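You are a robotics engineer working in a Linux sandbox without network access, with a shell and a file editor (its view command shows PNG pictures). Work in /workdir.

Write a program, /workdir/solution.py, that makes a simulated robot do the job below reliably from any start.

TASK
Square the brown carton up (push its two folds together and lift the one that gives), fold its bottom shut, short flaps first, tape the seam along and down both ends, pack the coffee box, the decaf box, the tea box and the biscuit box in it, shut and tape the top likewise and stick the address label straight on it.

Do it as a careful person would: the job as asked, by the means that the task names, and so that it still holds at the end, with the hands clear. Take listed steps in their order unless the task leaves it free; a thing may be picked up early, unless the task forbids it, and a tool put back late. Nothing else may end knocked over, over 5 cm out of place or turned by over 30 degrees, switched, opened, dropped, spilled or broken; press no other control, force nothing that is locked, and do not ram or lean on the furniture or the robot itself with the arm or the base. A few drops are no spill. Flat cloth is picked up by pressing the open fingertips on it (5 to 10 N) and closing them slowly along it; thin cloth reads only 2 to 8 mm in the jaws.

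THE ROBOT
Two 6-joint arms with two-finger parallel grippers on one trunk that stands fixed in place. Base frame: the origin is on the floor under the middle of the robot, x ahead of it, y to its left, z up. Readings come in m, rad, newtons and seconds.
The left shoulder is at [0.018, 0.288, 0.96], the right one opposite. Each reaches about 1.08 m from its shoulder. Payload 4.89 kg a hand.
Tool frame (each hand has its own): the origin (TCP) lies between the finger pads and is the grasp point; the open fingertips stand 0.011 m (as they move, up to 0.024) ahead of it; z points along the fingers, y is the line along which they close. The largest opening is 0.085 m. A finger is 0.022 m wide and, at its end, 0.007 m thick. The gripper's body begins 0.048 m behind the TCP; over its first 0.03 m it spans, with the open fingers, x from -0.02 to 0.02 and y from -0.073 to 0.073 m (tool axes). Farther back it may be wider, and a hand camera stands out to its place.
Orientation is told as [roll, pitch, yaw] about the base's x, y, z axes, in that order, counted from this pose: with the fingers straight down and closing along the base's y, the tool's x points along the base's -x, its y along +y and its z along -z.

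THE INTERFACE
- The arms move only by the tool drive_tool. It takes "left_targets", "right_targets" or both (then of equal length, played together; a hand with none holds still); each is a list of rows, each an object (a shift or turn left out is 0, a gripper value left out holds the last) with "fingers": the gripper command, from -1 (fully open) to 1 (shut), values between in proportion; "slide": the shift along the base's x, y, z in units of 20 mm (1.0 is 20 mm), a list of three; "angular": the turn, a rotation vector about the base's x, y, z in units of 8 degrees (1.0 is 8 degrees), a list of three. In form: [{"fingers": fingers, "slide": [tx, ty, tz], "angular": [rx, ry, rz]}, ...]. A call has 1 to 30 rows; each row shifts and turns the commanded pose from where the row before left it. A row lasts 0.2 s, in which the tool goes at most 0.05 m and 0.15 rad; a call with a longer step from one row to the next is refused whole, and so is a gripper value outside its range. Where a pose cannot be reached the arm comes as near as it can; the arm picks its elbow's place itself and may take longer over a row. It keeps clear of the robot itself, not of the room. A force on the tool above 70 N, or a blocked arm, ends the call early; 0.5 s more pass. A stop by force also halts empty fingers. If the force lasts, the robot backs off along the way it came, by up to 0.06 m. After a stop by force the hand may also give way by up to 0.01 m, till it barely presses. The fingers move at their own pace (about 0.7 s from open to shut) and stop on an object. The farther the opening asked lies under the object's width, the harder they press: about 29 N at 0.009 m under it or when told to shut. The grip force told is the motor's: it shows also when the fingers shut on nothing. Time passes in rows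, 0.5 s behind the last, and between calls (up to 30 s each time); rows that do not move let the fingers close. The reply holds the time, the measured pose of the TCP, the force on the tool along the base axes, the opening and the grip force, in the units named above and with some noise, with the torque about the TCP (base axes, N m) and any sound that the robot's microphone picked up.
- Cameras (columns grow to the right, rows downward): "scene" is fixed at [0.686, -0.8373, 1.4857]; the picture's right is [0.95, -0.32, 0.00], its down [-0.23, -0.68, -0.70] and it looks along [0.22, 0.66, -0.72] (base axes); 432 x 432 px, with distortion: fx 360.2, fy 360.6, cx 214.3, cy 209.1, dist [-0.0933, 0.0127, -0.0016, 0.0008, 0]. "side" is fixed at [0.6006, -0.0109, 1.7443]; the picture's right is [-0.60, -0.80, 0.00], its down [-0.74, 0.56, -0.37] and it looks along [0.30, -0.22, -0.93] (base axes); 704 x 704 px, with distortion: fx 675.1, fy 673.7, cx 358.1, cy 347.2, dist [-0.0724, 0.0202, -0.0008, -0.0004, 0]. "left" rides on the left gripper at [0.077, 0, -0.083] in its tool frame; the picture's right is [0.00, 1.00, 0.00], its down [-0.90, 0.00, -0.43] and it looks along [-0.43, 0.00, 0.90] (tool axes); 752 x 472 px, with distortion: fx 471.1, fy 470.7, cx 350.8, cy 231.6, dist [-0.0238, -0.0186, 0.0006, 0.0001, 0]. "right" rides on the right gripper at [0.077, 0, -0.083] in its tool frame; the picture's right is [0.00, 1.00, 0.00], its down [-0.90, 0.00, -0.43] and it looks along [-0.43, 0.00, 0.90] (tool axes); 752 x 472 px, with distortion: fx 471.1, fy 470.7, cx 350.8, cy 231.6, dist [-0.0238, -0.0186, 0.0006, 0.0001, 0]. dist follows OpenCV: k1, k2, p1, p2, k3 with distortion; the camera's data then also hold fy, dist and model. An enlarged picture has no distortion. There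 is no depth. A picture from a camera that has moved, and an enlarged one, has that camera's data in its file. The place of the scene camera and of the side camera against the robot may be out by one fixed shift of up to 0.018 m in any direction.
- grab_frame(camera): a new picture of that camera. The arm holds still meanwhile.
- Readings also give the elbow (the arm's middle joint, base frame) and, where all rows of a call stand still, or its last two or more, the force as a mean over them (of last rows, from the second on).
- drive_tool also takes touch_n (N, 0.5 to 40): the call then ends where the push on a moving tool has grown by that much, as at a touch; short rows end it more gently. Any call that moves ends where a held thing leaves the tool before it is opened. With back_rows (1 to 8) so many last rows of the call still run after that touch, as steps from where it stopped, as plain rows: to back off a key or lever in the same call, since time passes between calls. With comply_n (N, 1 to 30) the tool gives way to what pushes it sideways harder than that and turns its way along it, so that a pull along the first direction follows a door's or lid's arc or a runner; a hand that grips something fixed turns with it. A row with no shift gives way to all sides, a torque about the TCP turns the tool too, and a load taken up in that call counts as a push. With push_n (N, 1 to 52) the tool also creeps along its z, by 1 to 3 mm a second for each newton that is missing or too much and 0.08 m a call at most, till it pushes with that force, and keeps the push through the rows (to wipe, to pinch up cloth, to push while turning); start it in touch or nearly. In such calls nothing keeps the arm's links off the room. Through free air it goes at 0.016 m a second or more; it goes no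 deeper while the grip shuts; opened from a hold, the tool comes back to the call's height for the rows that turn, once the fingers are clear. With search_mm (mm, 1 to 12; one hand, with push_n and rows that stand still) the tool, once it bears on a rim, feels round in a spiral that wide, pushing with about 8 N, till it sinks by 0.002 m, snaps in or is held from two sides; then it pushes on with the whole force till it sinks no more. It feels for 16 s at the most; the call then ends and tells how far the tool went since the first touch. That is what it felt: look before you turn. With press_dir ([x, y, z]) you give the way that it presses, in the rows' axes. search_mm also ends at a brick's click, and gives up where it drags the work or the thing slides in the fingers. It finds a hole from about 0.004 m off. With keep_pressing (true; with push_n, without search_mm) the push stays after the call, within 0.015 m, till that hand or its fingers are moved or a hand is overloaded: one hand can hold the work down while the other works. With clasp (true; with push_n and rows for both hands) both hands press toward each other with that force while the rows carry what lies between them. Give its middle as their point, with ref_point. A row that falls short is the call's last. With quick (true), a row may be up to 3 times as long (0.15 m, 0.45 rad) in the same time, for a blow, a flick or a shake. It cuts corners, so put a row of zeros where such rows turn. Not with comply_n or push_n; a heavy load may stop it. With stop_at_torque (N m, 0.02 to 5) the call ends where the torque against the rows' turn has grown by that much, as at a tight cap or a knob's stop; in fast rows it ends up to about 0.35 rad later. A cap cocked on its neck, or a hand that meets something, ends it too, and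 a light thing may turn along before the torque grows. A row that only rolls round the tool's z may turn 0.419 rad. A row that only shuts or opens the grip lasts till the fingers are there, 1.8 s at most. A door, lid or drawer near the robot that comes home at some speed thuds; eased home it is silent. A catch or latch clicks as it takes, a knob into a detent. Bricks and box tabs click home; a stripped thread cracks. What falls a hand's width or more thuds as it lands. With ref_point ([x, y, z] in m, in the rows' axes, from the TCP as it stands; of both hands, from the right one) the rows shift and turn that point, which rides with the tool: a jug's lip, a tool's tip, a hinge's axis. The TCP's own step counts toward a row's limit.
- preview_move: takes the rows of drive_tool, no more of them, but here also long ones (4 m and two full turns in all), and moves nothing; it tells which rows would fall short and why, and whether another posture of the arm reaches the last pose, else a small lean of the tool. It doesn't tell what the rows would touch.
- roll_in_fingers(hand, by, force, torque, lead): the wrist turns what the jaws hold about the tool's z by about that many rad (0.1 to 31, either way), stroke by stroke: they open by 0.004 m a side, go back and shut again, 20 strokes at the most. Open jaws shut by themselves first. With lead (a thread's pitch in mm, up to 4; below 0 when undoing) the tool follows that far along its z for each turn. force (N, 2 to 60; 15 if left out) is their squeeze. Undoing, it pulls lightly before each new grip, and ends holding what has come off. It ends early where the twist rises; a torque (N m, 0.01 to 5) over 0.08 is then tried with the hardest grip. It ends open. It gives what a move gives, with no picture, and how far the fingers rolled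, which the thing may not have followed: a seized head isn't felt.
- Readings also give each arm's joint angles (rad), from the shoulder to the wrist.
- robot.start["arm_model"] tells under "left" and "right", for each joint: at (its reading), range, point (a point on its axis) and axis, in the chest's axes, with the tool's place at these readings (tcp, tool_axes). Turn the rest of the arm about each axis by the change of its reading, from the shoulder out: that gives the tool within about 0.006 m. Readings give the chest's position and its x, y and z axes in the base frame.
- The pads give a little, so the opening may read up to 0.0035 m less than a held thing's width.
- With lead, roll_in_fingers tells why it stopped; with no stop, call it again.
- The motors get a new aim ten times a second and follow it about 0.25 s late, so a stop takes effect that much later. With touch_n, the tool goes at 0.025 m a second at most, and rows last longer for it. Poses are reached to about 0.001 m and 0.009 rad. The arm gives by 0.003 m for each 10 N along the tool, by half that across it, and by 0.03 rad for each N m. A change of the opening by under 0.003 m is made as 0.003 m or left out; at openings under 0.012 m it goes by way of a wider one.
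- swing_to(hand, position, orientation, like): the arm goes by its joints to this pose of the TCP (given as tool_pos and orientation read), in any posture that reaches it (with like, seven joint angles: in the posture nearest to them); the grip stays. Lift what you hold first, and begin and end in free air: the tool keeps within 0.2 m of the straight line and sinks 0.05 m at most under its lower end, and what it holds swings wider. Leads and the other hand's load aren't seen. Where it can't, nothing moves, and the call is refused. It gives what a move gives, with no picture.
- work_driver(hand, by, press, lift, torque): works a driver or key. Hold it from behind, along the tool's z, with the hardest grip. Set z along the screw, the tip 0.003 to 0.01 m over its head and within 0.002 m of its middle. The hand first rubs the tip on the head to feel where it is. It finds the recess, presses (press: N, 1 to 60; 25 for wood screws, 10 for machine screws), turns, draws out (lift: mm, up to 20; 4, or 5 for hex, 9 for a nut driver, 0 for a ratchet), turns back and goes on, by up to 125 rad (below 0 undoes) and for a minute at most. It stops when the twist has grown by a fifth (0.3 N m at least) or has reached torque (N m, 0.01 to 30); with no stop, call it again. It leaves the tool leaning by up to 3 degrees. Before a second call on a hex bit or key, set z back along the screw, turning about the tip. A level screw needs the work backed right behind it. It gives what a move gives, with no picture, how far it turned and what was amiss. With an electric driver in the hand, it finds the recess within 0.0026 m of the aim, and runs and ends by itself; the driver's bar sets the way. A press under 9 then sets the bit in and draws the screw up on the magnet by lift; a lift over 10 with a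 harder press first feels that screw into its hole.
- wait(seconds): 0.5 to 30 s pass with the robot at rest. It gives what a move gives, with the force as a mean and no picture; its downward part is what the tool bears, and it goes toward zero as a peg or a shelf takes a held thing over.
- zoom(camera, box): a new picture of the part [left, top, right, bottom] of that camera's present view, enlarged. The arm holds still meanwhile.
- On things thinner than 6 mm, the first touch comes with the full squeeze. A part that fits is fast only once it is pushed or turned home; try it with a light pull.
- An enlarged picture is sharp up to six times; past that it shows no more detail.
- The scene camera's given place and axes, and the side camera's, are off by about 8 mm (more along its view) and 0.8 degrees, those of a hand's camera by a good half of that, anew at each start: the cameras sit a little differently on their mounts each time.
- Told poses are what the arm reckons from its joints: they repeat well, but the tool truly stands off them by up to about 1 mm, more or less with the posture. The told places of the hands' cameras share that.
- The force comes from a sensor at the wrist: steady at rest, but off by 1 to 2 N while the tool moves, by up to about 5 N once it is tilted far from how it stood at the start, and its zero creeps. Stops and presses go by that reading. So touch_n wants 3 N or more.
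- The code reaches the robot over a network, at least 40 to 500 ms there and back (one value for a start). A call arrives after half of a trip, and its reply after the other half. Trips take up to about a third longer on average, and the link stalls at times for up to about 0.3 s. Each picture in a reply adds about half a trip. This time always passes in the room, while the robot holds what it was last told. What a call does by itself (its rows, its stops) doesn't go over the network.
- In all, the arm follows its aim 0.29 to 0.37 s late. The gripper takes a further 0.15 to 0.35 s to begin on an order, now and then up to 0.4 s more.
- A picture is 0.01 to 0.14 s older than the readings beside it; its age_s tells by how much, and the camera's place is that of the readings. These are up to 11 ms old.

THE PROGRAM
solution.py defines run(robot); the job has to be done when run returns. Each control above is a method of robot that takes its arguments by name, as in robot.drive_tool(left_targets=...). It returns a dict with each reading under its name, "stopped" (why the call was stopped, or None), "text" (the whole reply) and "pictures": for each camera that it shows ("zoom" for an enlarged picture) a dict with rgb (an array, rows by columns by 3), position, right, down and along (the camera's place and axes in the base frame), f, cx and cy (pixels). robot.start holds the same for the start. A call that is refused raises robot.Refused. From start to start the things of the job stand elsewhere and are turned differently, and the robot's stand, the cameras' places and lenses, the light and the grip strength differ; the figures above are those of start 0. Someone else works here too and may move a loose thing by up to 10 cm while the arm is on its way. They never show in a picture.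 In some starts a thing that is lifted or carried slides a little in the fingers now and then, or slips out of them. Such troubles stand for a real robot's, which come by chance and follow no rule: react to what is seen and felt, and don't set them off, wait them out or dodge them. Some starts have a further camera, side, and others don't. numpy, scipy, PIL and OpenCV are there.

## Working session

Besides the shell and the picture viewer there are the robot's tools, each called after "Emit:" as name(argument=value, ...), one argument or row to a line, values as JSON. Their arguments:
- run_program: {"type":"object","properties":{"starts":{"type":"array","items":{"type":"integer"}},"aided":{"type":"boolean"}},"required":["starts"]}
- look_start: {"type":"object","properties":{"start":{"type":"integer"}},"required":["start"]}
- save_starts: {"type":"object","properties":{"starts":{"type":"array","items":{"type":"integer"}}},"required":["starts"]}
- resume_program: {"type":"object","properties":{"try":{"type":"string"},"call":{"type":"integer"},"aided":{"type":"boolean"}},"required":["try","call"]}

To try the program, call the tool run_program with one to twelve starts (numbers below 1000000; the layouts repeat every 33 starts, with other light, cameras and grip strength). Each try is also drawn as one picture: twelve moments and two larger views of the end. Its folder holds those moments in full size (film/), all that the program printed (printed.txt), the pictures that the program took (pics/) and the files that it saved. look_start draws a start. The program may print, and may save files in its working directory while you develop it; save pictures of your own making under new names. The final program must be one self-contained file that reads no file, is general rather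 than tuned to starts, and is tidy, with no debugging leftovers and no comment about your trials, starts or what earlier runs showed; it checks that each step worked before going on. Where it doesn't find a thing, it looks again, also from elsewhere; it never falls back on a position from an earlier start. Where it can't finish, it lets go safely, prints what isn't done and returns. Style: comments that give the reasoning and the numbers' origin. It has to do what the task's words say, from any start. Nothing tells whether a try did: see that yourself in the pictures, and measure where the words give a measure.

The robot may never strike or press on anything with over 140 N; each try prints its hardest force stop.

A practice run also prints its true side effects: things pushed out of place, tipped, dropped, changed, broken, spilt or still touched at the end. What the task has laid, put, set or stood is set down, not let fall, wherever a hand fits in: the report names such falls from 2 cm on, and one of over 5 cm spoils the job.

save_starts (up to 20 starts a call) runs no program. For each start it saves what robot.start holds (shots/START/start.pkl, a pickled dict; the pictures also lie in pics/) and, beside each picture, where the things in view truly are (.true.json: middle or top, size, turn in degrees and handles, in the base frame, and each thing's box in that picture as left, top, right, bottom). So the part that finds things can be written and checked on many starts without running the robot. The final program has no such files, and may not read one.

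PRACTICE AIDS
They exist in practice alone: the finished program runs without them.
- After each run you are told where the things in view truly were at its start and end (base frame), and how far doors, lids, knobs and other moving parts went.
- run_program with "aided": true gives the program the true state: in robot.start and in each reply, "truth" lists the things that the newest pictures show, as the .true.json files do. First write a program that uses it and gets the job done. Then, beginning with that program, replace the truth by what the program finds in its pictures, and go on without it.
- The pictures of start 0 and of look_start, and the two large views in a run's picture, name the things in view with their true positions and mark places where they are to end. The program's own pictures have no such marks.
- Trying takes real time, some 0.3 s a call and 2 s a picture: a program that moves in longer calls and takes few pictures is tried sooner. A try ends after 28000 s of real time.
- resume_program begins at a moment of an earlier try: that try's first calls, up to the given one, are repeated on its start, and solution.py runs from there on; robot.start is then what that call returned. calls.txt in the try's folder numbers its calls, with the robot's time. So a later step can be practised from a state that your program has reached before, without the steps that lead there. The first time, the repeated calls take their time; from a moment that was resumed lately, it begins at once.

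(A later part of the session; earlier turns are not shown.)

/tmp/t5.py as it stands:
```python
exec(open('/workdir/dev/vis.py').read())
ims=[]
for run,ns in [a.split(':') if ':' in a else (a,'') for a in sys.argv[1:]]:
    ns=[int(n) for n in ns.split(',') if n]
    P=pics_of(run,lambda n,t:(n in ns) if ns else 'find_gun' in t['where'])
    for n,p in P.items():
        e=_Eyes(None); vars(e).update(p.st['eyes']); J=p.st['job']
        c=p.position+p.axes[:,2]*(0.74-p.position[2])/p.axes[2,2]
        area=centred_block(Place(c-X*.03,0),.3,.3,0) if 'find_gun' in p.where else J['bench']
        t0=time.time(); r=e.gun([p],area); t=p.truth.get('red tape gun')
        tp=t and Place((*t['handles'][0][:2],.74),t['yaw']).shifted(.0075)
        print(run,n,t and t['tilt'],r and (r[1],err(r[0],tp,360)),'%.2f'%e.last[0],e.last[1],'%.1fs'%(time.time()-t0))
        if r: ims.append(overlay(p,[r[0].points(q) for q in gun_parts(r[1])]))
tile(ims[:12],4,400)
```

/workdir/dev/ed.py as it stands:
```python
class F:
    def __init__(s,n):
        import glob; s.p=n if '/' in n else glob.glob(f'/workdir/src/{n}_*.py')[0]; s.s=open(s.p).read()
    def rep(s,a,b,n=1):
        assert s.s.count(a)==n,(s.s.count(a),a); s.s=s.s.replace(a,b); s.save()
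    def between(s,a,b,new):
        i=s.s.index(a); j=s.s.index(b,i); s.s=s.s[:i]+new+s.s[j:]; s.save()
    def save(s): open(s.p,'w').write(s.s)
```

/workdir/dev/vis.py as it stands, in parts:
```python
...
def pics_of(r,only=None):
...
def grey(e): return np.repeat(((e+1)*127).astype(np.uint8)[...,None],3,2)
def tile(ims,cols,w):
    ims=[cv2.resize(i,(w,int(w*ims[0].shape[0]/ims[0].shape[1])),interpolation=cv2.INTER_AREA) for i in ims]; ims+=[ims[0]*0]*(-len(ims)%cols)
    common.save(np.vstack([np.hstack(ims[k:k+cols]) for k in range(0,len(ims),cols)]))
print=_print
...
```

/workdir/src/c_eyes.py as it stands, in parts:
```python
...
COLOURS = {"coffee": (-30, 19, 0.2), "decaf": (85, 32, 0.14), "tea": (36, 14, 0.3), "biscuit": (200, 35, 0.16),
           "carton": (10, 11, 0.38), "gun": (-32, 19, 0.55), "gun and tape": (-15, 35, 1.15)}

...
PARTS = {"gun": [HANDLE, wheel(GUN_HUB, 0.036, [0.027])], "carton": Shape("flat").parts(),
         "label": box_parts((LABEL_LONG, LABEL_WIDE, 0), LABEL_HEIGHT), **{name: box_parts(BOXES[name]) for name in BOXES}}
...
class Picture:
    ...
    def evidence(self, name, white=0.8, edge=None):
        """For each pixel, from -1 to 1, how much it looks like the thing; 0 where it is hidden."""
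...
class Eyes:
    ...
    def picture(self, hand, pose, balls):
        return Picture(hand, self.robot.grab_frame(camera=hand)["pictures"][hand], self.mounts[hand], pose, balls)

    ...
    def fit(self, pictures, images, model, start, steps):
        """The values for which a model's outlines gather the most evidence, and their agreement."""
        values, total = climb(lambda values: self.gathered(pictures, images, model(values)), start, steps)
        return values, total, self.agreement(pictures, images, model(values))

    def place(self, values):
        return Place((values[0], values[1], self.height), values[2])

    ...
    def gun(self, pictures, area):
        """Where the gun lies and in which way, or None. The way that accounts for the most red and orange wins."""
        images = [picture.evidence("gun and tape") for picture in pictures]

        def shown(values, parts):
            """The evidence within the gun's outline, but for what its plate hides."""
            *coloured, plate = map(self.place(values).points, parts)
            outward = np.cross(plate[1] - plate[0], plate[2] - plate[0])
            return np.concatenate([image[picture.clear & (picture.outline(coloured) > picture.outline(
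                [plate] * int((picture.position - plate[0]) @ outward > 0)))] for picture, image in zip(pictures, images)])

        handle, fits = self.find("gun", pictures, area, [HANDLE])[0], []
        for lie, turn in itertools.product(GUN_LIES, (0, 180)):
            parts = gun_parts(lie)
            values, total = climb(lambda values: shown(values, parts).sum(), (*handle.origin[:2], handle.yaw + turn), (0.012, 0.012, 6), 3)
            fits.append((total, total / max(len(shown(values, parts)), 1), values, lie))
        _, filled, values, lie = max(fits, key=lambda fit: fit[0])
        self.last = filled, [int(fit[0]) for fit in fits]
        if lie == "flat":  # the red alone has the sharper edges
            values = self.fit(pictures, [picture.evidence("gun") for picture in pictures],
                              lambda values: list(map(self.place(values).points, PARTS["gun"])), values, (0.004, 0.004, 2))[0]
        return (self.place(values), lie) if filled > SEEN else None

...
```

View /workdir/m.png

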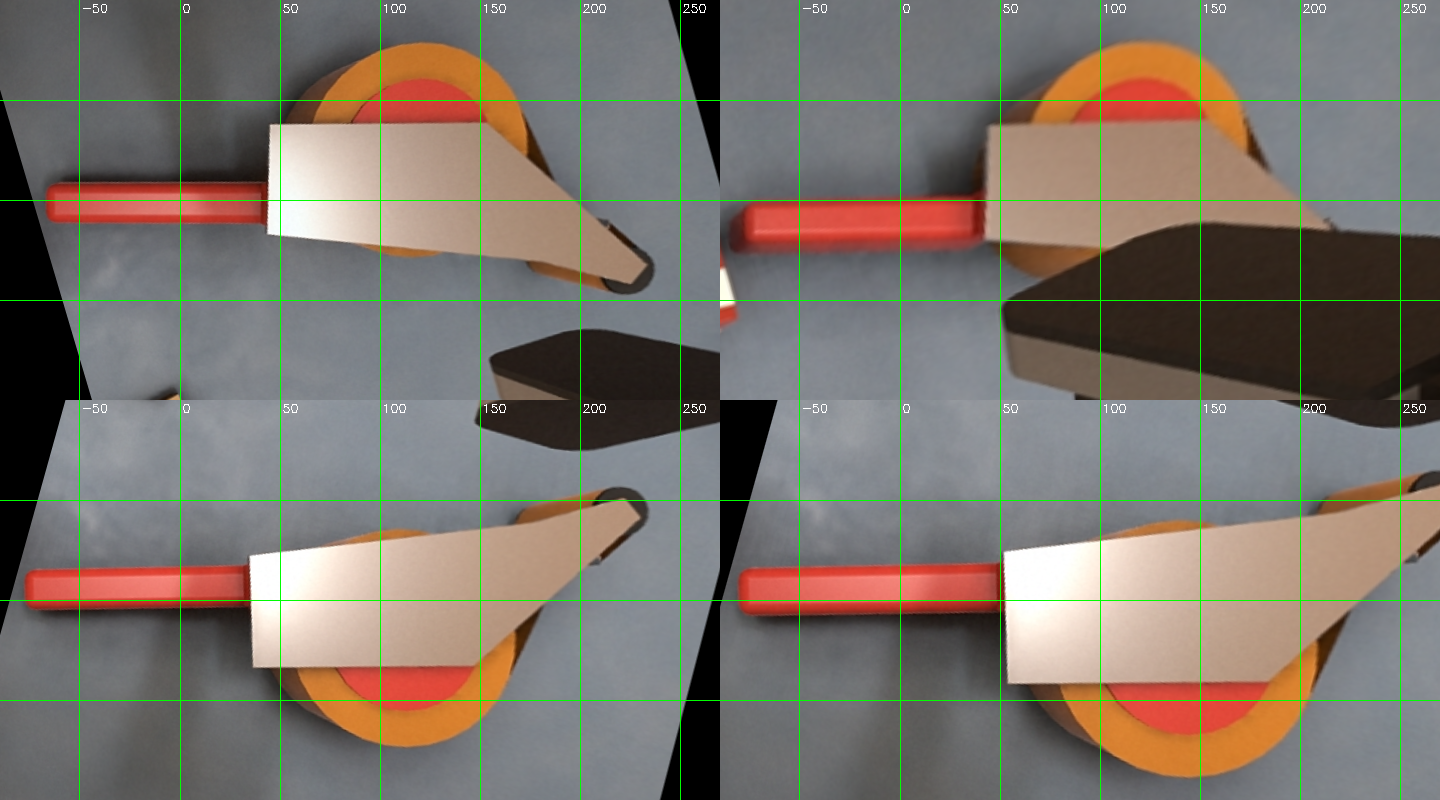

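```bash
cd /workdir && cat > /tmp/t6.py <<'E'
exec(open('/workdir/dev/vis.py').read())
ims=[]
for run,ns in (('055_start57',(107,119)),('053_start50',(51,)),('048_start46',None)):
    P=pics_of(run,lambda n,t:(n in ns) if ns else ('take_gun' in t['where']))
    for n,p in list(P.items())[:2 if ns else 1]:
        ims+=[p.rgb,grey(p.evidence('gun and tape')),cv2.applyColorMap(np.clip(p.chroma*100,0,255).astype(np.uint8),cv2.COLORMAP_JET)[...,::-1]]
        m=p.chroma>0.9; h,_=np.histogram(p.hue[m],np.arange(-50,50,10)); print(run,n,h, np.percentile(p.chroma[m],[10,50,90]))
tile(ims,3,420)
E
python3 /tmp/t6.py
```

```text
055_start57 107 [    1 15441   383   239   350  1113  8269     0     0] [1.077 1.376 1.579]
055_start57 119 [  107 10073   194    25   180  3904 11850     0     0] [1.232 1.511 1.656]
053_start50 51 [   0 7660  349   84  107  875 3636    1    0] [1.022 1.421 1.687]
048_start46 117 [   22 14403   609   214  1226  1393  8548     0     0] [1.15  1.477 1.647]
```

View /workdir/m.png

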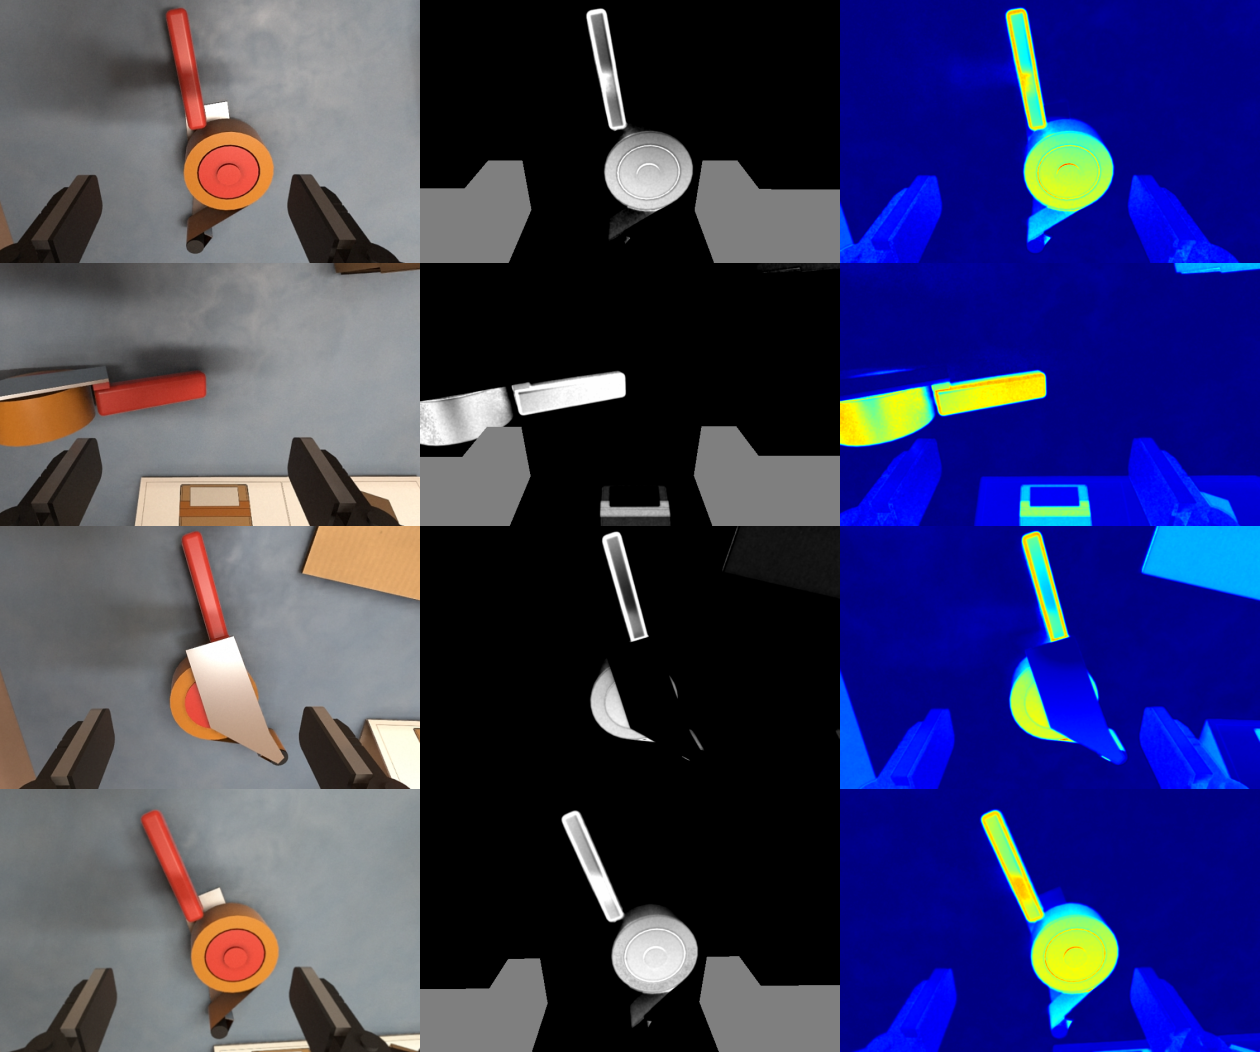

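```bash
cd /workdir && python3 - <<'E'
exec(open('/workdir/dev/ed.py').read())
c=F('c')
c.rep('''        images = [picture.evidence("gun and tape") for picture in pictures]

        def shown''','''        reds = [picture.evidence("gun") for picture in pictures]
        images = [np.maximum(red, picture.evidence("tape")) for picture, red in zip(pictures, reds)]

        def shown''')
c.rep('''            values = self.fit(pictures, [picture.evidence("gun") for picture in pictures],
                              lambda values: list(map(self.place(values).points, PARTS["gun"])), values, (0.004, 0.004, 2))[0]''','''            values = self.fit(pictures, reds, lambda values: list(map(self.place(values).points, PARTS["gun"])), values, (0.004, 0.004, 2))[0]''')
c.rep('''"gun": (-32, 19, 0.55), "gun and tape"''','''"gun": (-32, 19, 0.55), "tape": (2, 22, 0.72), "gun and tape"''')
E
sed -i "s/'find_gun' in t\['where'\])/t['where'].startswith(('find_gun','take_gun','recover>rest','restore_gu')))/; s/if 'find_gun' in p.where else/if 'overview' not in p.where else/" /tmp/t5.py
python3 /tmp/t5.py 055_start57:107,117,119,121,123,129 053_start50:49,51,53 048_start65 048_start46
```

```text
055_start57 107 0 ('flat', '-0.8,0.4,0.3') 0.79 [6157, 23757, 6411, 916, 4835, 10202, 4399, 13951] 0.8s
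055_start57 117 90 ('on its roll', '-1.8,-0.5,-0.5') 0.67 [7231, -1444, -249, -1227, 14308, -1744, 7261, 4198] 0.8s
055_start57 119 90 ('on its roll', '-1.1,2.5,-0.1') 0.82 [-1233, 16433, -3367, 10920, 4483, 21072, 14115, 19007] 1.0s
055_start57 121 90 ('on its roll', '-0.1,-3.6,-0.6') 0.77 [832, 10084, -3666, 11999, 0, 32021, -13509, 23586] 1.0s
055_start57 123 90 ('on its roll', '-1.1,1.2,-0.5') 0.82 [15900, -1362, 11454, -3575, 21391, 5095, 18380, 13565] 0.9s
055_start57 129 None ('on its roll', '?') 0.71 [2043, 1755, -2229, 2942, -4259, 6991, -4085, 3187] 0.8s
053_start50 49 174 ('flat', '4.4,-4.9,-15.6') 0.87 [6788, 25588, 6762, 46, 4806, 13098, 5073, 16552] 0.8s
053_start50 51 175 ('upturned', '1.4,-0.9,0.0') 0.76 [-16151, 6176, 11418, 6769, -4509, 4788, -3971, 3222] 0.8s
053_start50 53 175 ('upturned', '6.2,-2.0,-0.6') 0.66 [-15689, 816, 1755, 8115, 2437, 1895, 1494, 1507] 0.9s
048_start65 137 0 ('flat', '1.6,-0.6,0.2') 0.77 [2172, 22260, 5904, 3267, 1689, 10221, 988, 11006] 0.9s
048_start65 181 0 ('flat', '2.8,0.6,-0.6') 0.83 [-3108, 20385, -6103, 7870, -4382, 9270, -5398, 13410] 0.8s
048_start65 200 0 ('flat', '1.6,-0.7,0.1') 0.78 [22221, 1876, 2971, 5101, 11614, 1530, 11720, 733] 0.8s
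048_start65 378 0 ('flat', '3.2,-0.3,0.3') 0.78 [22417, 2365, 3206, 6290, 12001, 1766, 11872, 1077] 0.8s
048_start65 390 0 ('flat', '2.5,0.6,-0.5') 0.85 [20882, -4202, 8932, -6063, 6160, -5418, 15695, 16297] 0.7s
048_start65 395 0 ('flat', '2.1,0.6,-0.4') 0.85 [19328, -4393, 7957, -6709, 5892, 9603, 14543, 14007] 0.8s
048_start65 400 0 ('flat', '1.8,-0.4,-0.1') 0.83 [19146, -4636, 8611, -6552, 5749, 9726, 14575, 14108] 0.8s
048_start65 406 0 ('flat', '2.4,-0.2,-0.5') 0.84 [19187, -4780, 8561, -6512, 5790, 9800, 14470, 14275] 0.8s
048_start65 411 0 ('flat', '2.5,0.4,-0.3') 0.85 [19271, -4683, 8589, -6565, 5888, 10106, 14582, 14060] 0.8s
048_start65 416 0 ('flat', '2.2,0.7,-0.4') 0.85 [19232, -4720, 8576, -6519, 5813, 9717, 14531, 13981] 0.8s
048_start65 421 0 ('flat', '3.1,0.5,-0.4') 0.84 [19125, -4643, 8571, -6498, 5879, 12421, 14716, 14120] 0.8s
048_start65 427 0 ('flat', '2.5,-0.0,-0.1') 0.84 [19076, -4564, 7932, -6285, 5863, 12211, 14440, 14118] 0.8s
048_start65 432 0 ('flat', '1.5,0.2,0.2') 0.85 [19203, -4501, 7719, -6665, 5748, 9569, 14419, 14117] 0.8s
048_start65 437 0 ('flat', '2.1,0.5,-0.4') 0.84 [19043, -4356, 7932, -6485, 5799, 9861, 14560, 14128] 0.8s
048_start65 442 0 ('flat', '2.7,0.2,-0.2') 0.84 [19060, -4222, 8556, -6379, 5937, 9814, 14549, 13979] 0.8s
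048_start65 448 0 ('flat', '2.0,-0.0,-0.4') 0.85 [19056, -4337, 8488, -6632, 5780, 9738, 14414, 4192] 0.8s
048_start65 453 0 ('flat', '2.2,0.4,-0.2') 0.83 [18947, -4553, 8511, -6500, 5859, 9849, 14332, 14021] 0.9s
048_start65 458 0 ('flat', '2.2,0.5,-0.4') 0.83 [18927, -4627, 8422, -6416, 5850, 12184, 14391, -4614] 0.9s
048_start65 463 0 ('flat', '2.9,0.5,-0.5') 0.83 [18952, -4266, 8500, -6616, 5804, 10420, 14297, 11641] 0.9s
048_start65 469 0 ('flat', '2.0,0.5,-0.5') 0.85 [19139, -4471, 7829, -6199, 5859, 9593, 14595, 14340] 0.9s
048_start65 474 0 ('flat', '1.9,0.2,-0.1') 0.85 [19054, -4092, 8484, -6388, 5774, 9690, 14442, 11628] 1.1s
048_start65 479 0 ('flat', '2.1,0.4,-0.2') 0.84 [19025, -4608, 8491, -6433, 5863, 9712, 14381, -3606] 0.9s
048_start65 484 0 ('flat', '2.4,-0.0,-0.2') 0.84 [18934, -4548, 8480, -6321, 5800, 9758, 14445, -4404] 0.8s
048_start65 490 0 ('flat', '1.1,-0.3,-0.5') 0.83 [18835, -4501, 8426, -6231, 5699, 9675, 14283, -2090] 0.9s
048_start65 495 0 ('flat', '2.2,-0.1,-0.4') 0.82 [20269, -3938, 7657, -6082, 6019, -5076, 15369, 16217] 0.8s
048_start65 500 0 ('flat', '2.1,-0.1,-0.2') 0.83 [18802, -4478, 8430, -6319, 5753, 9654, 14266, -4056] 0.9s
048_start65 505 0 ('flat', '2.4,0.2,-0.4') 0.83 [18748, -4611, 8350, -6434, 5687, 9643, 14394, 11551] 1.0s
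048_start65 511 0 ('flat', '2.2,-0.0,-0.1') 0.85 [18926, -4486, 7525, -6227, 5799, 9783, 14353, 13947] 0.9s
048_start65 516 0 ('flat', '1.6,-0.3,0.4') 0.83 [18768, -4589, 8419, -6577, 5817, 9642, 14262, 11535] 1.0s
048_start65 521 0 ('flat', '2.2,0.3,-0.1') 0.83 [18824, -4574, 8453, -6502, 5828, 10326, 14396, 14029] 0.9s
048_start65 526 0 ('flat', '2.6,0.2,-0.6') 0.84 [18859, -4519, 7791, -6361, 5756, 9647, 14322, 12442] 1.0s
048_start46 117 0 ('flat', '0.2,0.3,0.6') 0.83 [3452, 24172, 5893, 1754, 2506, 9333, 2199, 12625] 0.8s
048_start46 306 0 ('flat', '0.2,-0.6,0.5') 0.85 [3387, 24481, 6026, 1853, 2104, 9585, 1987, 12775] 0.8s
048_start46 364 128 None 0.18 [-2292, -3590, 1884, 1327, -152, -5906, 2490, -6951] 0.8s
048_start46 372 128 None 0.19 [-967, -3437, 1799, 428, -111, -2947, 2582, -7384] 0.9s
048_start46 380 128 None 0.19 [-2106, -3483, 1930, 892, -111, -2904, 2577, -7190] 0.8s
```

View /workdir/m.png

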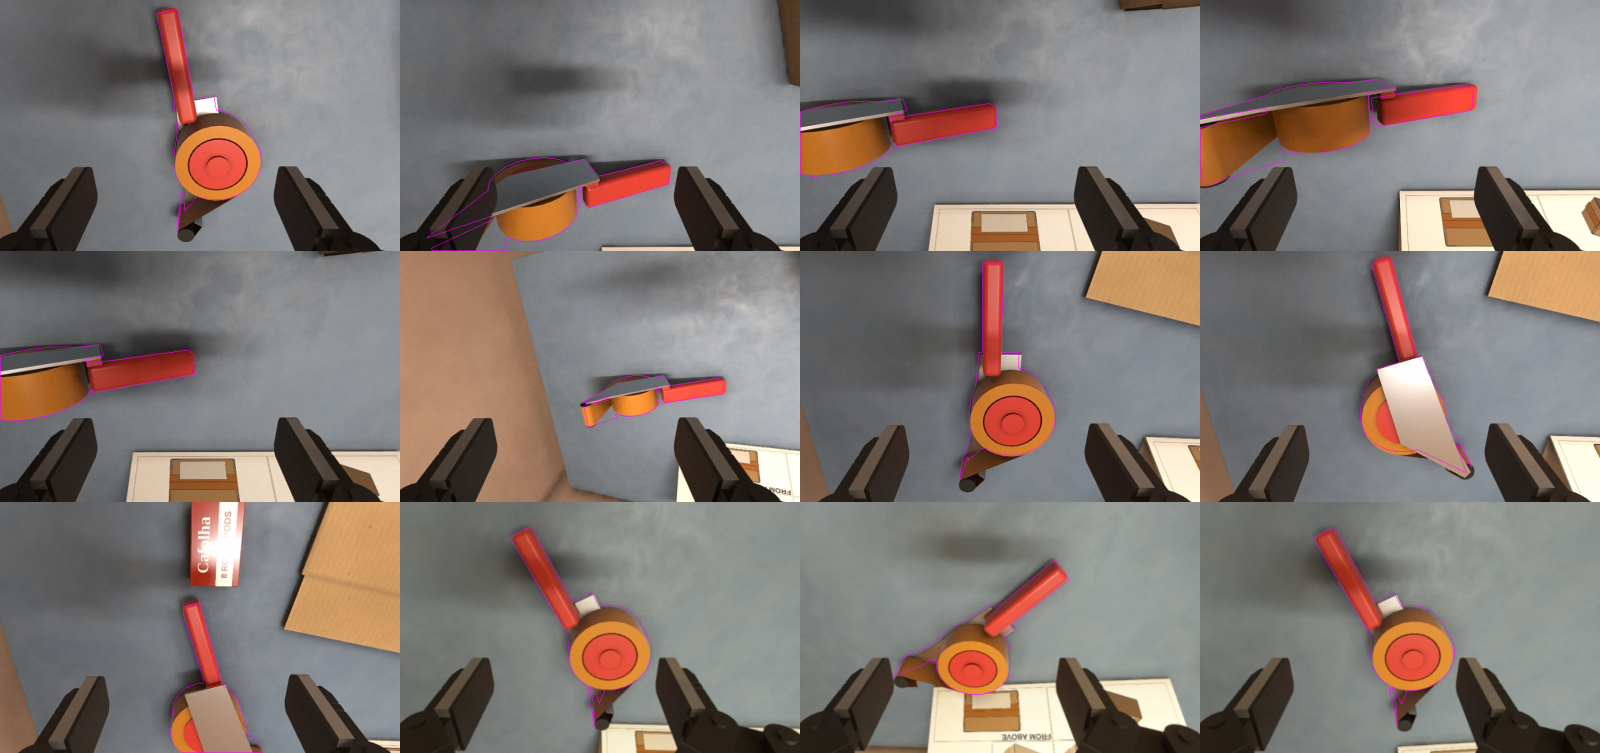

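```bash
cd /workdir && wc -l src/* && cat src/a_geometry.py
```

```text
   169 src/a_geometry.py
   298 src/b_arms.py
   414 src/c_eyes.py
  1092 src/d_job.py
  1973 total
"""Square a flat carton, tape its bottom, pack four boxes, tape its top and label it.

Lengths are in metres, angles in degrees unless a name says otherwise, forces in newtons.
Everything is found with the two hand cameras and by touch. The carton is worked at the
bench's near edge, where both arms reach it. In the carton's own axes x points away from
the robot across the seam, y to the left along the seam and z up from the bench.
"""
import copy
import itertools
import math
import re
from collections import Counter, namedtuple

import cv2
import numpy as np
from scipy.optimize import least_squares
from scipy.spatial.transform import Rotation

X, Y, Z = np.eye(3)
LEFT, RIGHT = "left", "right"
HANDS = (LEFT, RIGHT)
SIDE = {LEFT: 1, RIGHT: -1}
OTHER = {LEFT: RIGHT, RIGHT: LEFT}

# The carton, as measured on it. Its creases turn about the card's inner face.
CARD = 0.0035
HALF_LONG, HALF_WIDE = 0.11, 0.075      # half the inner length and width
LONG_HINGE, SHORT_HINGE = 0.051, 0.047  # flap creases, from the middle of the walls
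FLAP = 0.075
HALF_TUBE = LONG_HINGE + FLAP           # middle of the walls to the edge of an open flap
HALF_SHUT = LONG_HINGE + CARD           # middle of the walls to the outside of a shut end
HALF_FLAT = HALF_LONG + HALF_WIDE       # middle of the flat carton to either fold

# The goods (length, width, height), in the order in which the task names them.
BOXES = {"coffee": (0.090, 0.056, 0.042), "decaf": (0.090, 0.056, 0.042),
         "tea": (0.075, 0.052, 0.040), "biscuit": (0.085, 0.048, 0.038)}

# The tape gun, lying on its side: x from the handle's middle to the nose, z up.
GUN_GRIP = np.array([0.047, 0.0, 0.0325])  # as near the heavy roll as the fingers fit
GUN_END = np.array([-0.04, 0.0, 0.028])    # near enough to the handle's end for that to swing past the palm
GUN_HUB = np.array([0.1205, 0.0264, 0.029])
GUN_ROLLER = np.array([0.228, -0.034, 0.029])
GUN_NOSE = np.array([0.228, -0.044, 0.0])  # where it bears on the bench when it is rolled to that side
ROLLER_RADIUS = 0.012
HANDLE_WIDTH = 0.022

# The label lies on the feeder and overhangs its front.
LABEL_LONG, LABEL_WIDE, LABEL_HEIGHT = 0.160, 0.062, 0.075
FEEDER_WIDE = 0.12


class Trouble(Exception):
    """A step went wrong. It is begun again, from what is seen then."""


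def vec(*values):
    return np.array(values, float)


def unit(v):
    return np.asarray(v, float) / np.linalg.norm(v)


def sin(degrees):
    return np.sin(np.radians(degrees))


def cos(degrees):
    return np.cos(np.radians(degrees))


def rot(axis, degrees):
    return Rotation.from_rotvec(unit(axis) * math.radians(degrees)).as_matrix()


def rotvec(matrix):
    return Rotation.from_matrix(matrix).as_rotvec()


def wrap(degrees, period=360):
    return (degrees + period / 2) % period - period / 2


def span(first, last, step):
    """Evenly spaced values from first to last, no farther apart than step."""
    return np.linspace(first, last, int(abs(last - first) / step) + 2)


# A hand's TCP, its axes (columns) and its opening; an opening of None holds the last one.
Pose = namedtuple("Pose", "p R w", defaults=[None])
DOWN = np.diag([-1.0, 1.0, -1.0])  # fingers down, closing along y, camera toward the robot
OPEN = 0.085
HALF_FINGER = 0.011


def tip_length(opening):
    """How far the fingertips stand ahead of the TCP; they advance as they close."""
    return float(np.interp(opening, [0.02, 0.04, 0.06, OPEN], [0.0241, 0.0224, 0.019, 0.011]))


def tip_at(point, axes, opening, across=0.0):
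    """The pose that puts the fingers' end (shifted along the tool's x) on a point."""
    return Pose(point - axes @ vec(across, 0, tip_length(opening)), axes, opening)


def moved(pose, shift):
    return pose._replace(p=pose.p + shift)


def lean(toward, tilt, spin=0.0):
    """Axes of a hand spun about the vertical, its wrist then tilted toward a heading."""
    return rot(rot(Z, toward) @ Y, tilt) @ rot(Z, spin) @ DOWN


class Place:
    """A point on the bench and a heading: the axes of a thing that stands there."""

    def __init__(self, origin, yaw):
        self.origin, self.yaw = np.asarray(origin, float), float(yaw)
        self.axes = rot(Z, yaw)

    def at(self, x=0.0, y=0.0, z=0.0):
        return self.origin + self.axes @ vec(x, y, z)

    def points(self, local):
        return self.origin + np.asarray(local) @ self.axes.T

    def local(self, points):
        return (np.asarray(points) - self.origin) @ self.axes

    def pose(self, local):
        return Pose(self.points(local.p), self.axes @ local.R, local.w)

    def shifted(self, x=0.0, y=0.0, turn=0.0):
        return Place(self.at(x, y), self.yaw + turn)

    def toward(self, other, share, turn_share=None):
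        turn = wrap(other.yaw - self.yaw) * (share if turn_share is None else turn_share)
        return Place(self.origin + (other.origin - self.origin) * share, self.yaw + turn)

    def near(self, other, distance, angle, period=360):
        return (np.linalg.norm(self.origin - other.origin) < distance
                and abs(wrap(self.yaw - other.yaw, period)) < angle)


class Block:
    """A box-shaped obstacle, given by two opposite corners in the axes of a place."""

    def __init__(self, place, low, high):
        self.place, self.low, self.high = place, np.asarray(low, float), np.asarray(high, float)

    def gap(self, balls):
        """The least distance to any of the balls (rows of x, y, z, radius)."""
        p = self.place.local(balls[:, :3])
        outside = np.maximum(self.low - p, p - self.high)
        distance = np.linalg.norm(np.maximum(outside, 0), axis=1) + np.minimum(outside.max(1), 0)
        return float((distance - balls[:, 3]).min())

    def foot(self):
        """Small balls all over its foot, to measure gaps on the bench."""
        grid = itertools.product(span(self.low[0], self.high[0], 0.02), span(self.low[1], self.high[1], 0.02), [0.01])
        points = self.place.points(list(grid))
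        return np.c_[points, np.full(len(points), 0.001)]


def centred_block(place, length, width, height):
    return Block(place, (-length / 2, -width / 2, 0), (length / 2, width / 2, height))
```

```bash
cd /workdir && cat src/b_arms.py
```

```text
# ---------------------------------------------------------------- the arms

# Link lengths, first-joint positions and joint ranges (rad) from the robot's arm model.
UPPER_ARM, FOREARM, WRIST_OFFSET, WRIST, TOOL = 0.4254, 0.392, 0.134, 0.1, 0.242
SHOULDER = {hand: vec(0.06, 0.42 * SIDE[hand], 0.96) for hand in HANDS}
JOINT_LOW = vec(-2.95, -1.64, 0.05, -1.13, 0.15, -2.95)  # the wrist stays off its singularity
JOINT_HIGH = vec(2.95, 1.94, 2.84, 4.74, 2.95, 2.95)
ARM_MARGIN = 0.03  # the robot itself keeps its arms about this far apart
GIVE = 0.0004  # metres that a pressing hand and the carton give for each newton

Posture = namedtuple("Posture", "q slack elbow bend wrist normal")


def posture(hand, pose):
    """Joint angles (rad), spare reach and link positions of the elbow-up arm at a pose."""
    s = -SIDE[hand]
    z = pose.R[:, 2]
    wrist = pose.p - TOOL * z - SHOULDER[hand]
    heading = (math.atan2(wrist[1], wrist[0])
               - s * math.asin(min(1.0, WRIST_OFFSET / math.hypot(wrist[0], wrist[1]))))
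    out = vec(math.cos(heading), math.sin(heading), 0)
    normal = s * np.cross(Z, out)
    q5 = math.acos(np.clip(z @ normal, -1, 1))
    pitch = math.atan2(-z @ out, -z[2])
    link = math.cos(pitch) * out - math.sin(pitch) * Z
    bend = wrist - WRIST * link
    reach = math.hypot(bend @ out, bend[2])
    q3 = math.acos(np.clip((reach ** 2 - UPPER_ARM ** 2 - FOREARM ** 2) / (2 * UPPER_ARM * FOREARM), -1, 1))
    q2 = math.atan2(bend @ out, bend[2]) - math.atan2(FOREARM * math.sin(q3), UPPER_ARM + FOREARM * math.cos(q3))
    q4 = (q2 + q3 - pitch + 1.337) % (2 * math.pi) - 1.337
    q6 = s * math.atan2(-pose.R[:, 0] @ np.cross(z, link), -pose.R[:, 0] @ link)
    elbow = UPPER_ARM * (math.sin(q2) * out + math.cos(q2) * Z)
    return Posture(vec(s * heading, q2, q3, q4, q5, q6), UPPER_ARM + FOREARM - reach,
                   elbow + SHOULDER[hand], bend + SHOULDER[hand], wrist + SHOULDER[hand], normal)


def pose_from_joints(hand, q, opening=None):
    s = -SIDE[hand]
    out = vec(math.cos(s * q[0]), math.sin(s * q[0]), 0)
    normal = s * np.cross(Z, out)
    pitch = q[1] + q[2] - q[3]
    link = math.cos(pitch) * out - math.sin(pitch) * Z
    wrist = (SHOULDER[hand] + WRIST * link + WRIST_OFFSET * normal
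             + UPPER_ARM * (math.sin(q[1]) * out + math.cos(q[1]) * Z)
             + FOREARM * (math.sin(q[1] + q[2]) * out + math.cos(q[1] + q[2]) * Z))
    z = normal * math.cos(q[4]) - (math.sin(pitch) * out + math.cos(pitch) * Z) * math.sin(q[4])
    x = -math.cos(q[5]) * link - math.sin(s * q[5]) * np.cross(z, link)
    return Pose(wrist + TOOL * z, np.c_[x, np.cross(z, x), z], opening)


def in_reach(hand, pose, spare=0.012):
    arm = posture(hand, pose)
    return arm.slack > spare and bool(np.all(arm.q > JOINT_LOW) and np.all(arm.q < JOINT_HIGH))


def leaning_to_reach(hand, points, axes, opening, most=45):
    """The axes, tilted toward the shoulder no more than it takes to reach all the points."""
    back = SHOULDER[hand] - np.mean(points, axis=0)
    for tilt in range(0, most + 1, 3):
        tilted = rot(np.cross(Z, back), tilt) @ axes
        if all(in_reach(hand, tip_at(point, tilted, opening)) for point in points):
            return tilted
    raise Trouble(f"the {hand} arm does not reach {np.round(points[0], 2)}")


def rod(start, end, radius):
    """A row of balls that stands for a rounded rod."""
    count = int(np.linalg.norm(np.subtract(end, start)) / (0.8 * radius)) + 2
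    return np.c_[np.linspace(start, end, count), np.full(count, radius)]


def placed(balls, origin, axes):
    return np.c_[balls[:, :3] @ axes.T + origin, balls[:, 3]]


def hand_balls(opening):
    """The gripper with its camera, in the tool's axes."""
    tip = tip_length(opening)
    parts = [rod((0, 0, -0.23), (0, 0, -0.1), 0.04), rod((0, -0.02, -0.07), (0, 0.02, -0.07), 0.022),
             [(0.08, 0, -0.102, 0.026)], rod((-0.042, 0, -0.11), (-0.042, 0, -0.095), 0.017)]
    knuckle = np.interp(opening, [0, OPEN], [0.043, 0.056])
    for s in (1, -1):
        parts += [rod((0, s * knuckle, -0.08), (0, s * knuckle, -0.055), 0.02),
                  rod((0, s * knuckle, -0.05), (0, s * (opening / 2 + 0.014), tip - 0.047), 0.017),
                  rod((0, s * (opening / 2 + 0.004), tip - 0.04), (0, s * (opening / 2 + 0.003), tip - 0.009), 0.009)]
    return np.vstack(parts)


def arm_balls(hand, pose, load=None):
    """The whole arm at a pose, with what it carries (balls in the tool's axes)."""
    arm = posture(hand, pose)
    inward, link = arm.normal, (arm.wrist - arm.bend) / WRIST
    forearm_end = arm.bend - 0.127 * inward
    gripper = hand_balls(pose.w) if load is None else np.vstack([hand_balls(pose.w), load])
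    return np.vstack([rod(SHOULDER[hand] + 0.138 * inward, arm.elbow + 0.138 * inward, 0.056),
                      rod(arm.elbow, arm.elbow + 0.15 * inward, 0.06), rod(arm.elbow, forearm_end, 0.044),
                      [(*forearm_end, 0.066)], rod(forearm_end, arm.bend, 0.044),
                      rod(arm.bend - 0.025 * link, arm.wrist + 0.015 * link, 0.046),
                      placed(gripper, pose.p, pose.R)])


def ball_gap(first, second):
    distance = np.linalg.norm(first[:, None, :3] - second[None, :, :3], axis=2)
    return float((distance - first[:, 3:] - second[:, 3]).min())


class Arms:
    """Drives both hands through absolute poses and keeps track of what the robot was told."""

    def __init__(self, robot):
        self.robot, self.reply = robot, robot.start
        self.aim = {hand: self.pose(hand)._replace(w=OPEN) for hand in HANDS}
        self.load = dict.fromkeys(HANDS)  # balls of what each hand carries
        self.empty = {}                   # the opening under which that is gone
        self.lost_at = None               # where a hand was when it last lost something
        self.pressing = {}                # hands that are to keep bearing on the work
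        self.heard = set()                # sounds, since this was last emptied

    def pose(self, hand):
        turn = Rotation.from_euler("xyz", self.reply[f"{hand}_orientation"]).as_matrix()
        return Pose(np.array(self.reply[f"{hand}_tool_pos"]), turn @ DOWN, self.opening(hand))

    def force(self, hand):
        return np.array(self.reply[f"{hand}_wrist_force"])

    def opening(self, hand):
        return self.reply[f"{hand}_gripper_width"]

    def follow(self, paths, step=0.04, turn=7.0, touch=None, settle=False):
        """Drive hands through lists of poses together. Tells whether a touch ended it.

        step and turn are the most that one row (0.2 s) may go, so they set the speed.
        With settle, rows of rest are added, over which the robot averages the force.
        """
        for hand in paths:
            self.pressing.pop(hand, None)
        count = max(map(len, paths.values()))
        paths = {hand: list(path) + [path[-1]] * (count - len(path)) for hand, path in paths.items()}
        rows = self._split(paths, step, turn)
        rows += rows[-1:] * (3 if settle else 0)
        interruptions = 0
        while rows:
            batch, rows = rows[:30], rows[30:]
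            stop = self._send(batch, touch)
            if stop is None:
                continue
            if "force on the tool changed" in stop:
                self._press_again()
                return True
            # Two parted fingers that leave a surface are reported as having lost something, and a
            # row that passes near the other arm can fall short; both only need carrying on.
            interruptions += 1
            if not ("held thing" in stop or "out of reach" in stop) or interruptions > 5:
                raise Trouble(stop)
            self._press_again()
            rest = batch[int(re.search(r"row (\d+)", stop).group(1)) - 1:] + rows or batch[-1:]
            rows = self._split({hand: [row[hand] for row in rest] for hand in paths}, step, turn)
        return False

    def go(self, hand, pose, **how):
        return self.follow({hand: [pose]}, **how)

    def shift(self, hand, by, **how):
        return self.go(hand, moved(self.aim[hand], by), **how)

    def grip(self, hand, opening):
        self.go(hand, self.aim[hand]._replace(w=opening))
        return self.opening(hand)

    def feel(self, hand, expected, way, within=0.016, force=4.0):
        """Feel along a way for a surface expected at a pose. Gives how much farther it lay, or None."""
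        if not self.follow({hand: [moved(expected, -way * within), moved(expected, way * within)]}, step=0.004, touch=force):
            return None
        return float((self.aim[hand].p - expected.p) @ way)

    def bear(self, hand, pose, way, force, zero, give=GIVE, tries=5):
        """Go to a pose, then along a way until the hand presses with a force, and keep pressing.

        zero is the force reading in free air. Gives how far the pose had to be corrected.
        """
        extra = 0.0
        for attempt in range(tries):
            self.go(hand, moved(pose, way * extra), step=0.006, settle=True)
            missing = force - (zero - self.force(hand)) @ way
            if abs(missing) < max(0.8, 0.15 * force) or attempt == tries - 1:
                break
            extra += np.clip(missing * give, -0.006, 0.006)
        if missing > 0.6 * force:
            raise Trouble(f"the {hand} hand finds nothing to press on")
        self.pressing[hand] = self.aim[hand]
        return extra

    def take(self, hand, width, opening, balls):
        """Close the jaws to an opening. Tells whether they stop on a thing of that width, which is then carried.

        The pads give up to 2 mm on these things, and empty jaws end within 1 mm of what is asked.
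        """
        self.empty[hand] = max(width - 0.003, opening + 0.0015)
        if self.empty[hand] < self.grip(hand, opening) < width + 0.003:
            self.load[hand] = balls
        return self.load[hand] is not None

    def _press_again(self):
        """A stop makes both arms yield, so a hand that was pressing has to lean in again."""
        if self.pressing:
            self._send([dict(self.pressing)], None)

    def _split(self, paths, step, turn):
        rows, last = [], {hand: self.aim[hand] for hand in paths}
        for goal in zip(*paths.values()):
            goal = {hand: pose if pose.w is not None else pose._replace(w=last[hand].w)
                    for hand, pose in zip(paths, goal)}
            shifts = {hand: goal[hand].p - last[hand].p for hand in paths}
            turns = {hand: rotvec(goal[hand].R @ last[hand].R.T) for hand in paths}
            count = max(1, *(math.ceil(max(np.linalg.norm(shifts[hand]) / step,
                                           np.linalg.norm(turns[hand]) / math.radians(turn))) for hand in paths))
            for share in np.arange(1, count + 1) / count:
                rows.append({hand: Pose(last[hand].p + shifts[hand] * share,
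                                        Rotation.from_rotvec(turns[hand] * share).as_matrix() @ last[hand].R,
                                        goal[hand].w) for hand in paths})
            last = goal
        return rows

    def _send(self, batch, touch):
        """One call of the robot. Gives the reason why it ended early, or None."""
        call = {} if touch is None else {"touch_n": touch}
        for hand in batch[0]:
            poses = [self.aim[hand]] + [row[hand] for row in batch]
            call[f"{hand}_targets"] = [{"slide": ((pose.p - last.p) / 0.02).tolist(),
                                        "angular": (np.degrees(rotvec(pose.R @ last.R.T)) / 8).tolist(),
                                        **({"fingers": 1 - 2 * pose.w / OPEN} if pose.w != last.w else {})}
                                       for last, pose in zip(poses, poses[1:])]
        self.reply = self.robot.drive_tool(**call)
        self.aim.update(batch[-1])
        lines = self.reply["text"].splitlines()
        self.heard.update(word for line in lines if line.startswith("heard") for word in re.findall(r"\w+", line))
        stop = next((line for line in lines if line.startswith("stopped") or "out of reach" in line), None)
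        if stop:  # the robot now takes the measured poses for the commanded ones
            for hand in HANDS if self.reply["stopped"] else batch[0]:
                self.aim[hand] = self.pose(hand)._replace(w=self.aim[hand].w)
        for hand in HANDS:
            if self.load[hand] is not None and (stop and "held thing" in stop and f"({hand}" in stop
                                                or self.opening(hand) < self.empty[hand]):
                self.load[hand], self.lost_at = None, self.pose(hand).p
                raise Trouble(f"the {hand} hand has lost what it carried")
        return stop

    def apart(self, hand, pose):
        """The gap that the other arm leaves to a hand at a pose."""
        return ball_gap(arm_balls(hand, pose._replace(w=self.aim[hand].w if pose.w is None else pose.w), self.load[hand]),
                        arm_balls(OTHER[hand], self.aim[OTHER[hand]], self.load[OTHER[hand]]))

    def route(self, hand, goal, obstacles, margin=0.012):
        """Poses that lead to the goal clear of the obstacles and the other arm, or None.

        The joints move evenly from pose to pose, which keeps them within their ranges. Where
        the direct way is blocked, both ends are lifted, and then also drawn toward the shoulder.
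        """
        start = self.aim[hand]
        goal = goal if goal.w is not None else goal._replace(w=start.w)
        other = arm_balls(OTHER[hand], self.aim[OTHER[hand]], self.load[OTHER[hand]])
        widest = max(start.w, goal.w) if self.load[hand] is None else self.opening(hand)

        def gaps(pose):
            balls = arm_balls(hand, pose._replace(w=widest), self.load[hand])
            return vec(ball_gap(balls, other) - 0.02, *(block.gap(balls) for block in obstacles))

        def between(first, second):
            q0, q1 = posture(hand, first).q, posture(hand, second).q
            count = int(max(np.abs(q1 - q0).max() / 0.08, np.linalg.norm(second.p - first.p) / 0.03)) + 1
            return [pose_from_joints(hand, q, goal.w) for q in np.linspace(q0, q1, count + 1)[1:]]

        def raised(pose, height, drawn):
            point = pose.p + drawn * unit((SHOULDER[hand] - pose.p) * (1, 1, 0))
            point[2] = max(point[2], height)
            axes = leaning_to_reach(hand, [point + pose.R[:, 2] * tip_length(goal.w)], pose.R, goal.w)
            return Pose(point, axes, goal.w)

        if not in_reach(hand, goal, 0.004):
            return None
        # An end that already lies closer than the margin may keep that distance.
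        needed = np.minimum(margin, np.minimum(gaps(start), gaps(goal)) - 0.003)
        low = min(start.p[2], goal.p[2])
        for drawn, lift in itertools.product(((0, 0), (0.12, 0), (0, 0.12), (0.12, 0.12), (0.25, 0.25)),
                                             (0, 0.05, 0.1, 0.16, 0.22, 0.3, 0.38)):
            try:
                stops = [start, raised(start, low + lift, 0), raised(start, low + lift, drawn[0]),
                         raised(goal, low + lift, drawn[1]), raised(goal, low + lift, 0), goal]
            except Trouble:
                continue
            path = [pose for first, second in zip(stops, stops[1:])
                    if np.linalg.norm(first.p - second.p) > 1e-6 or not np.allclose(first.R, second.R)
                    for pose in between(first, second)]
            if all(np.all(gaps(pose) >= needed) for pose in path):
                return path[:-1] + [goal]
        return None
```

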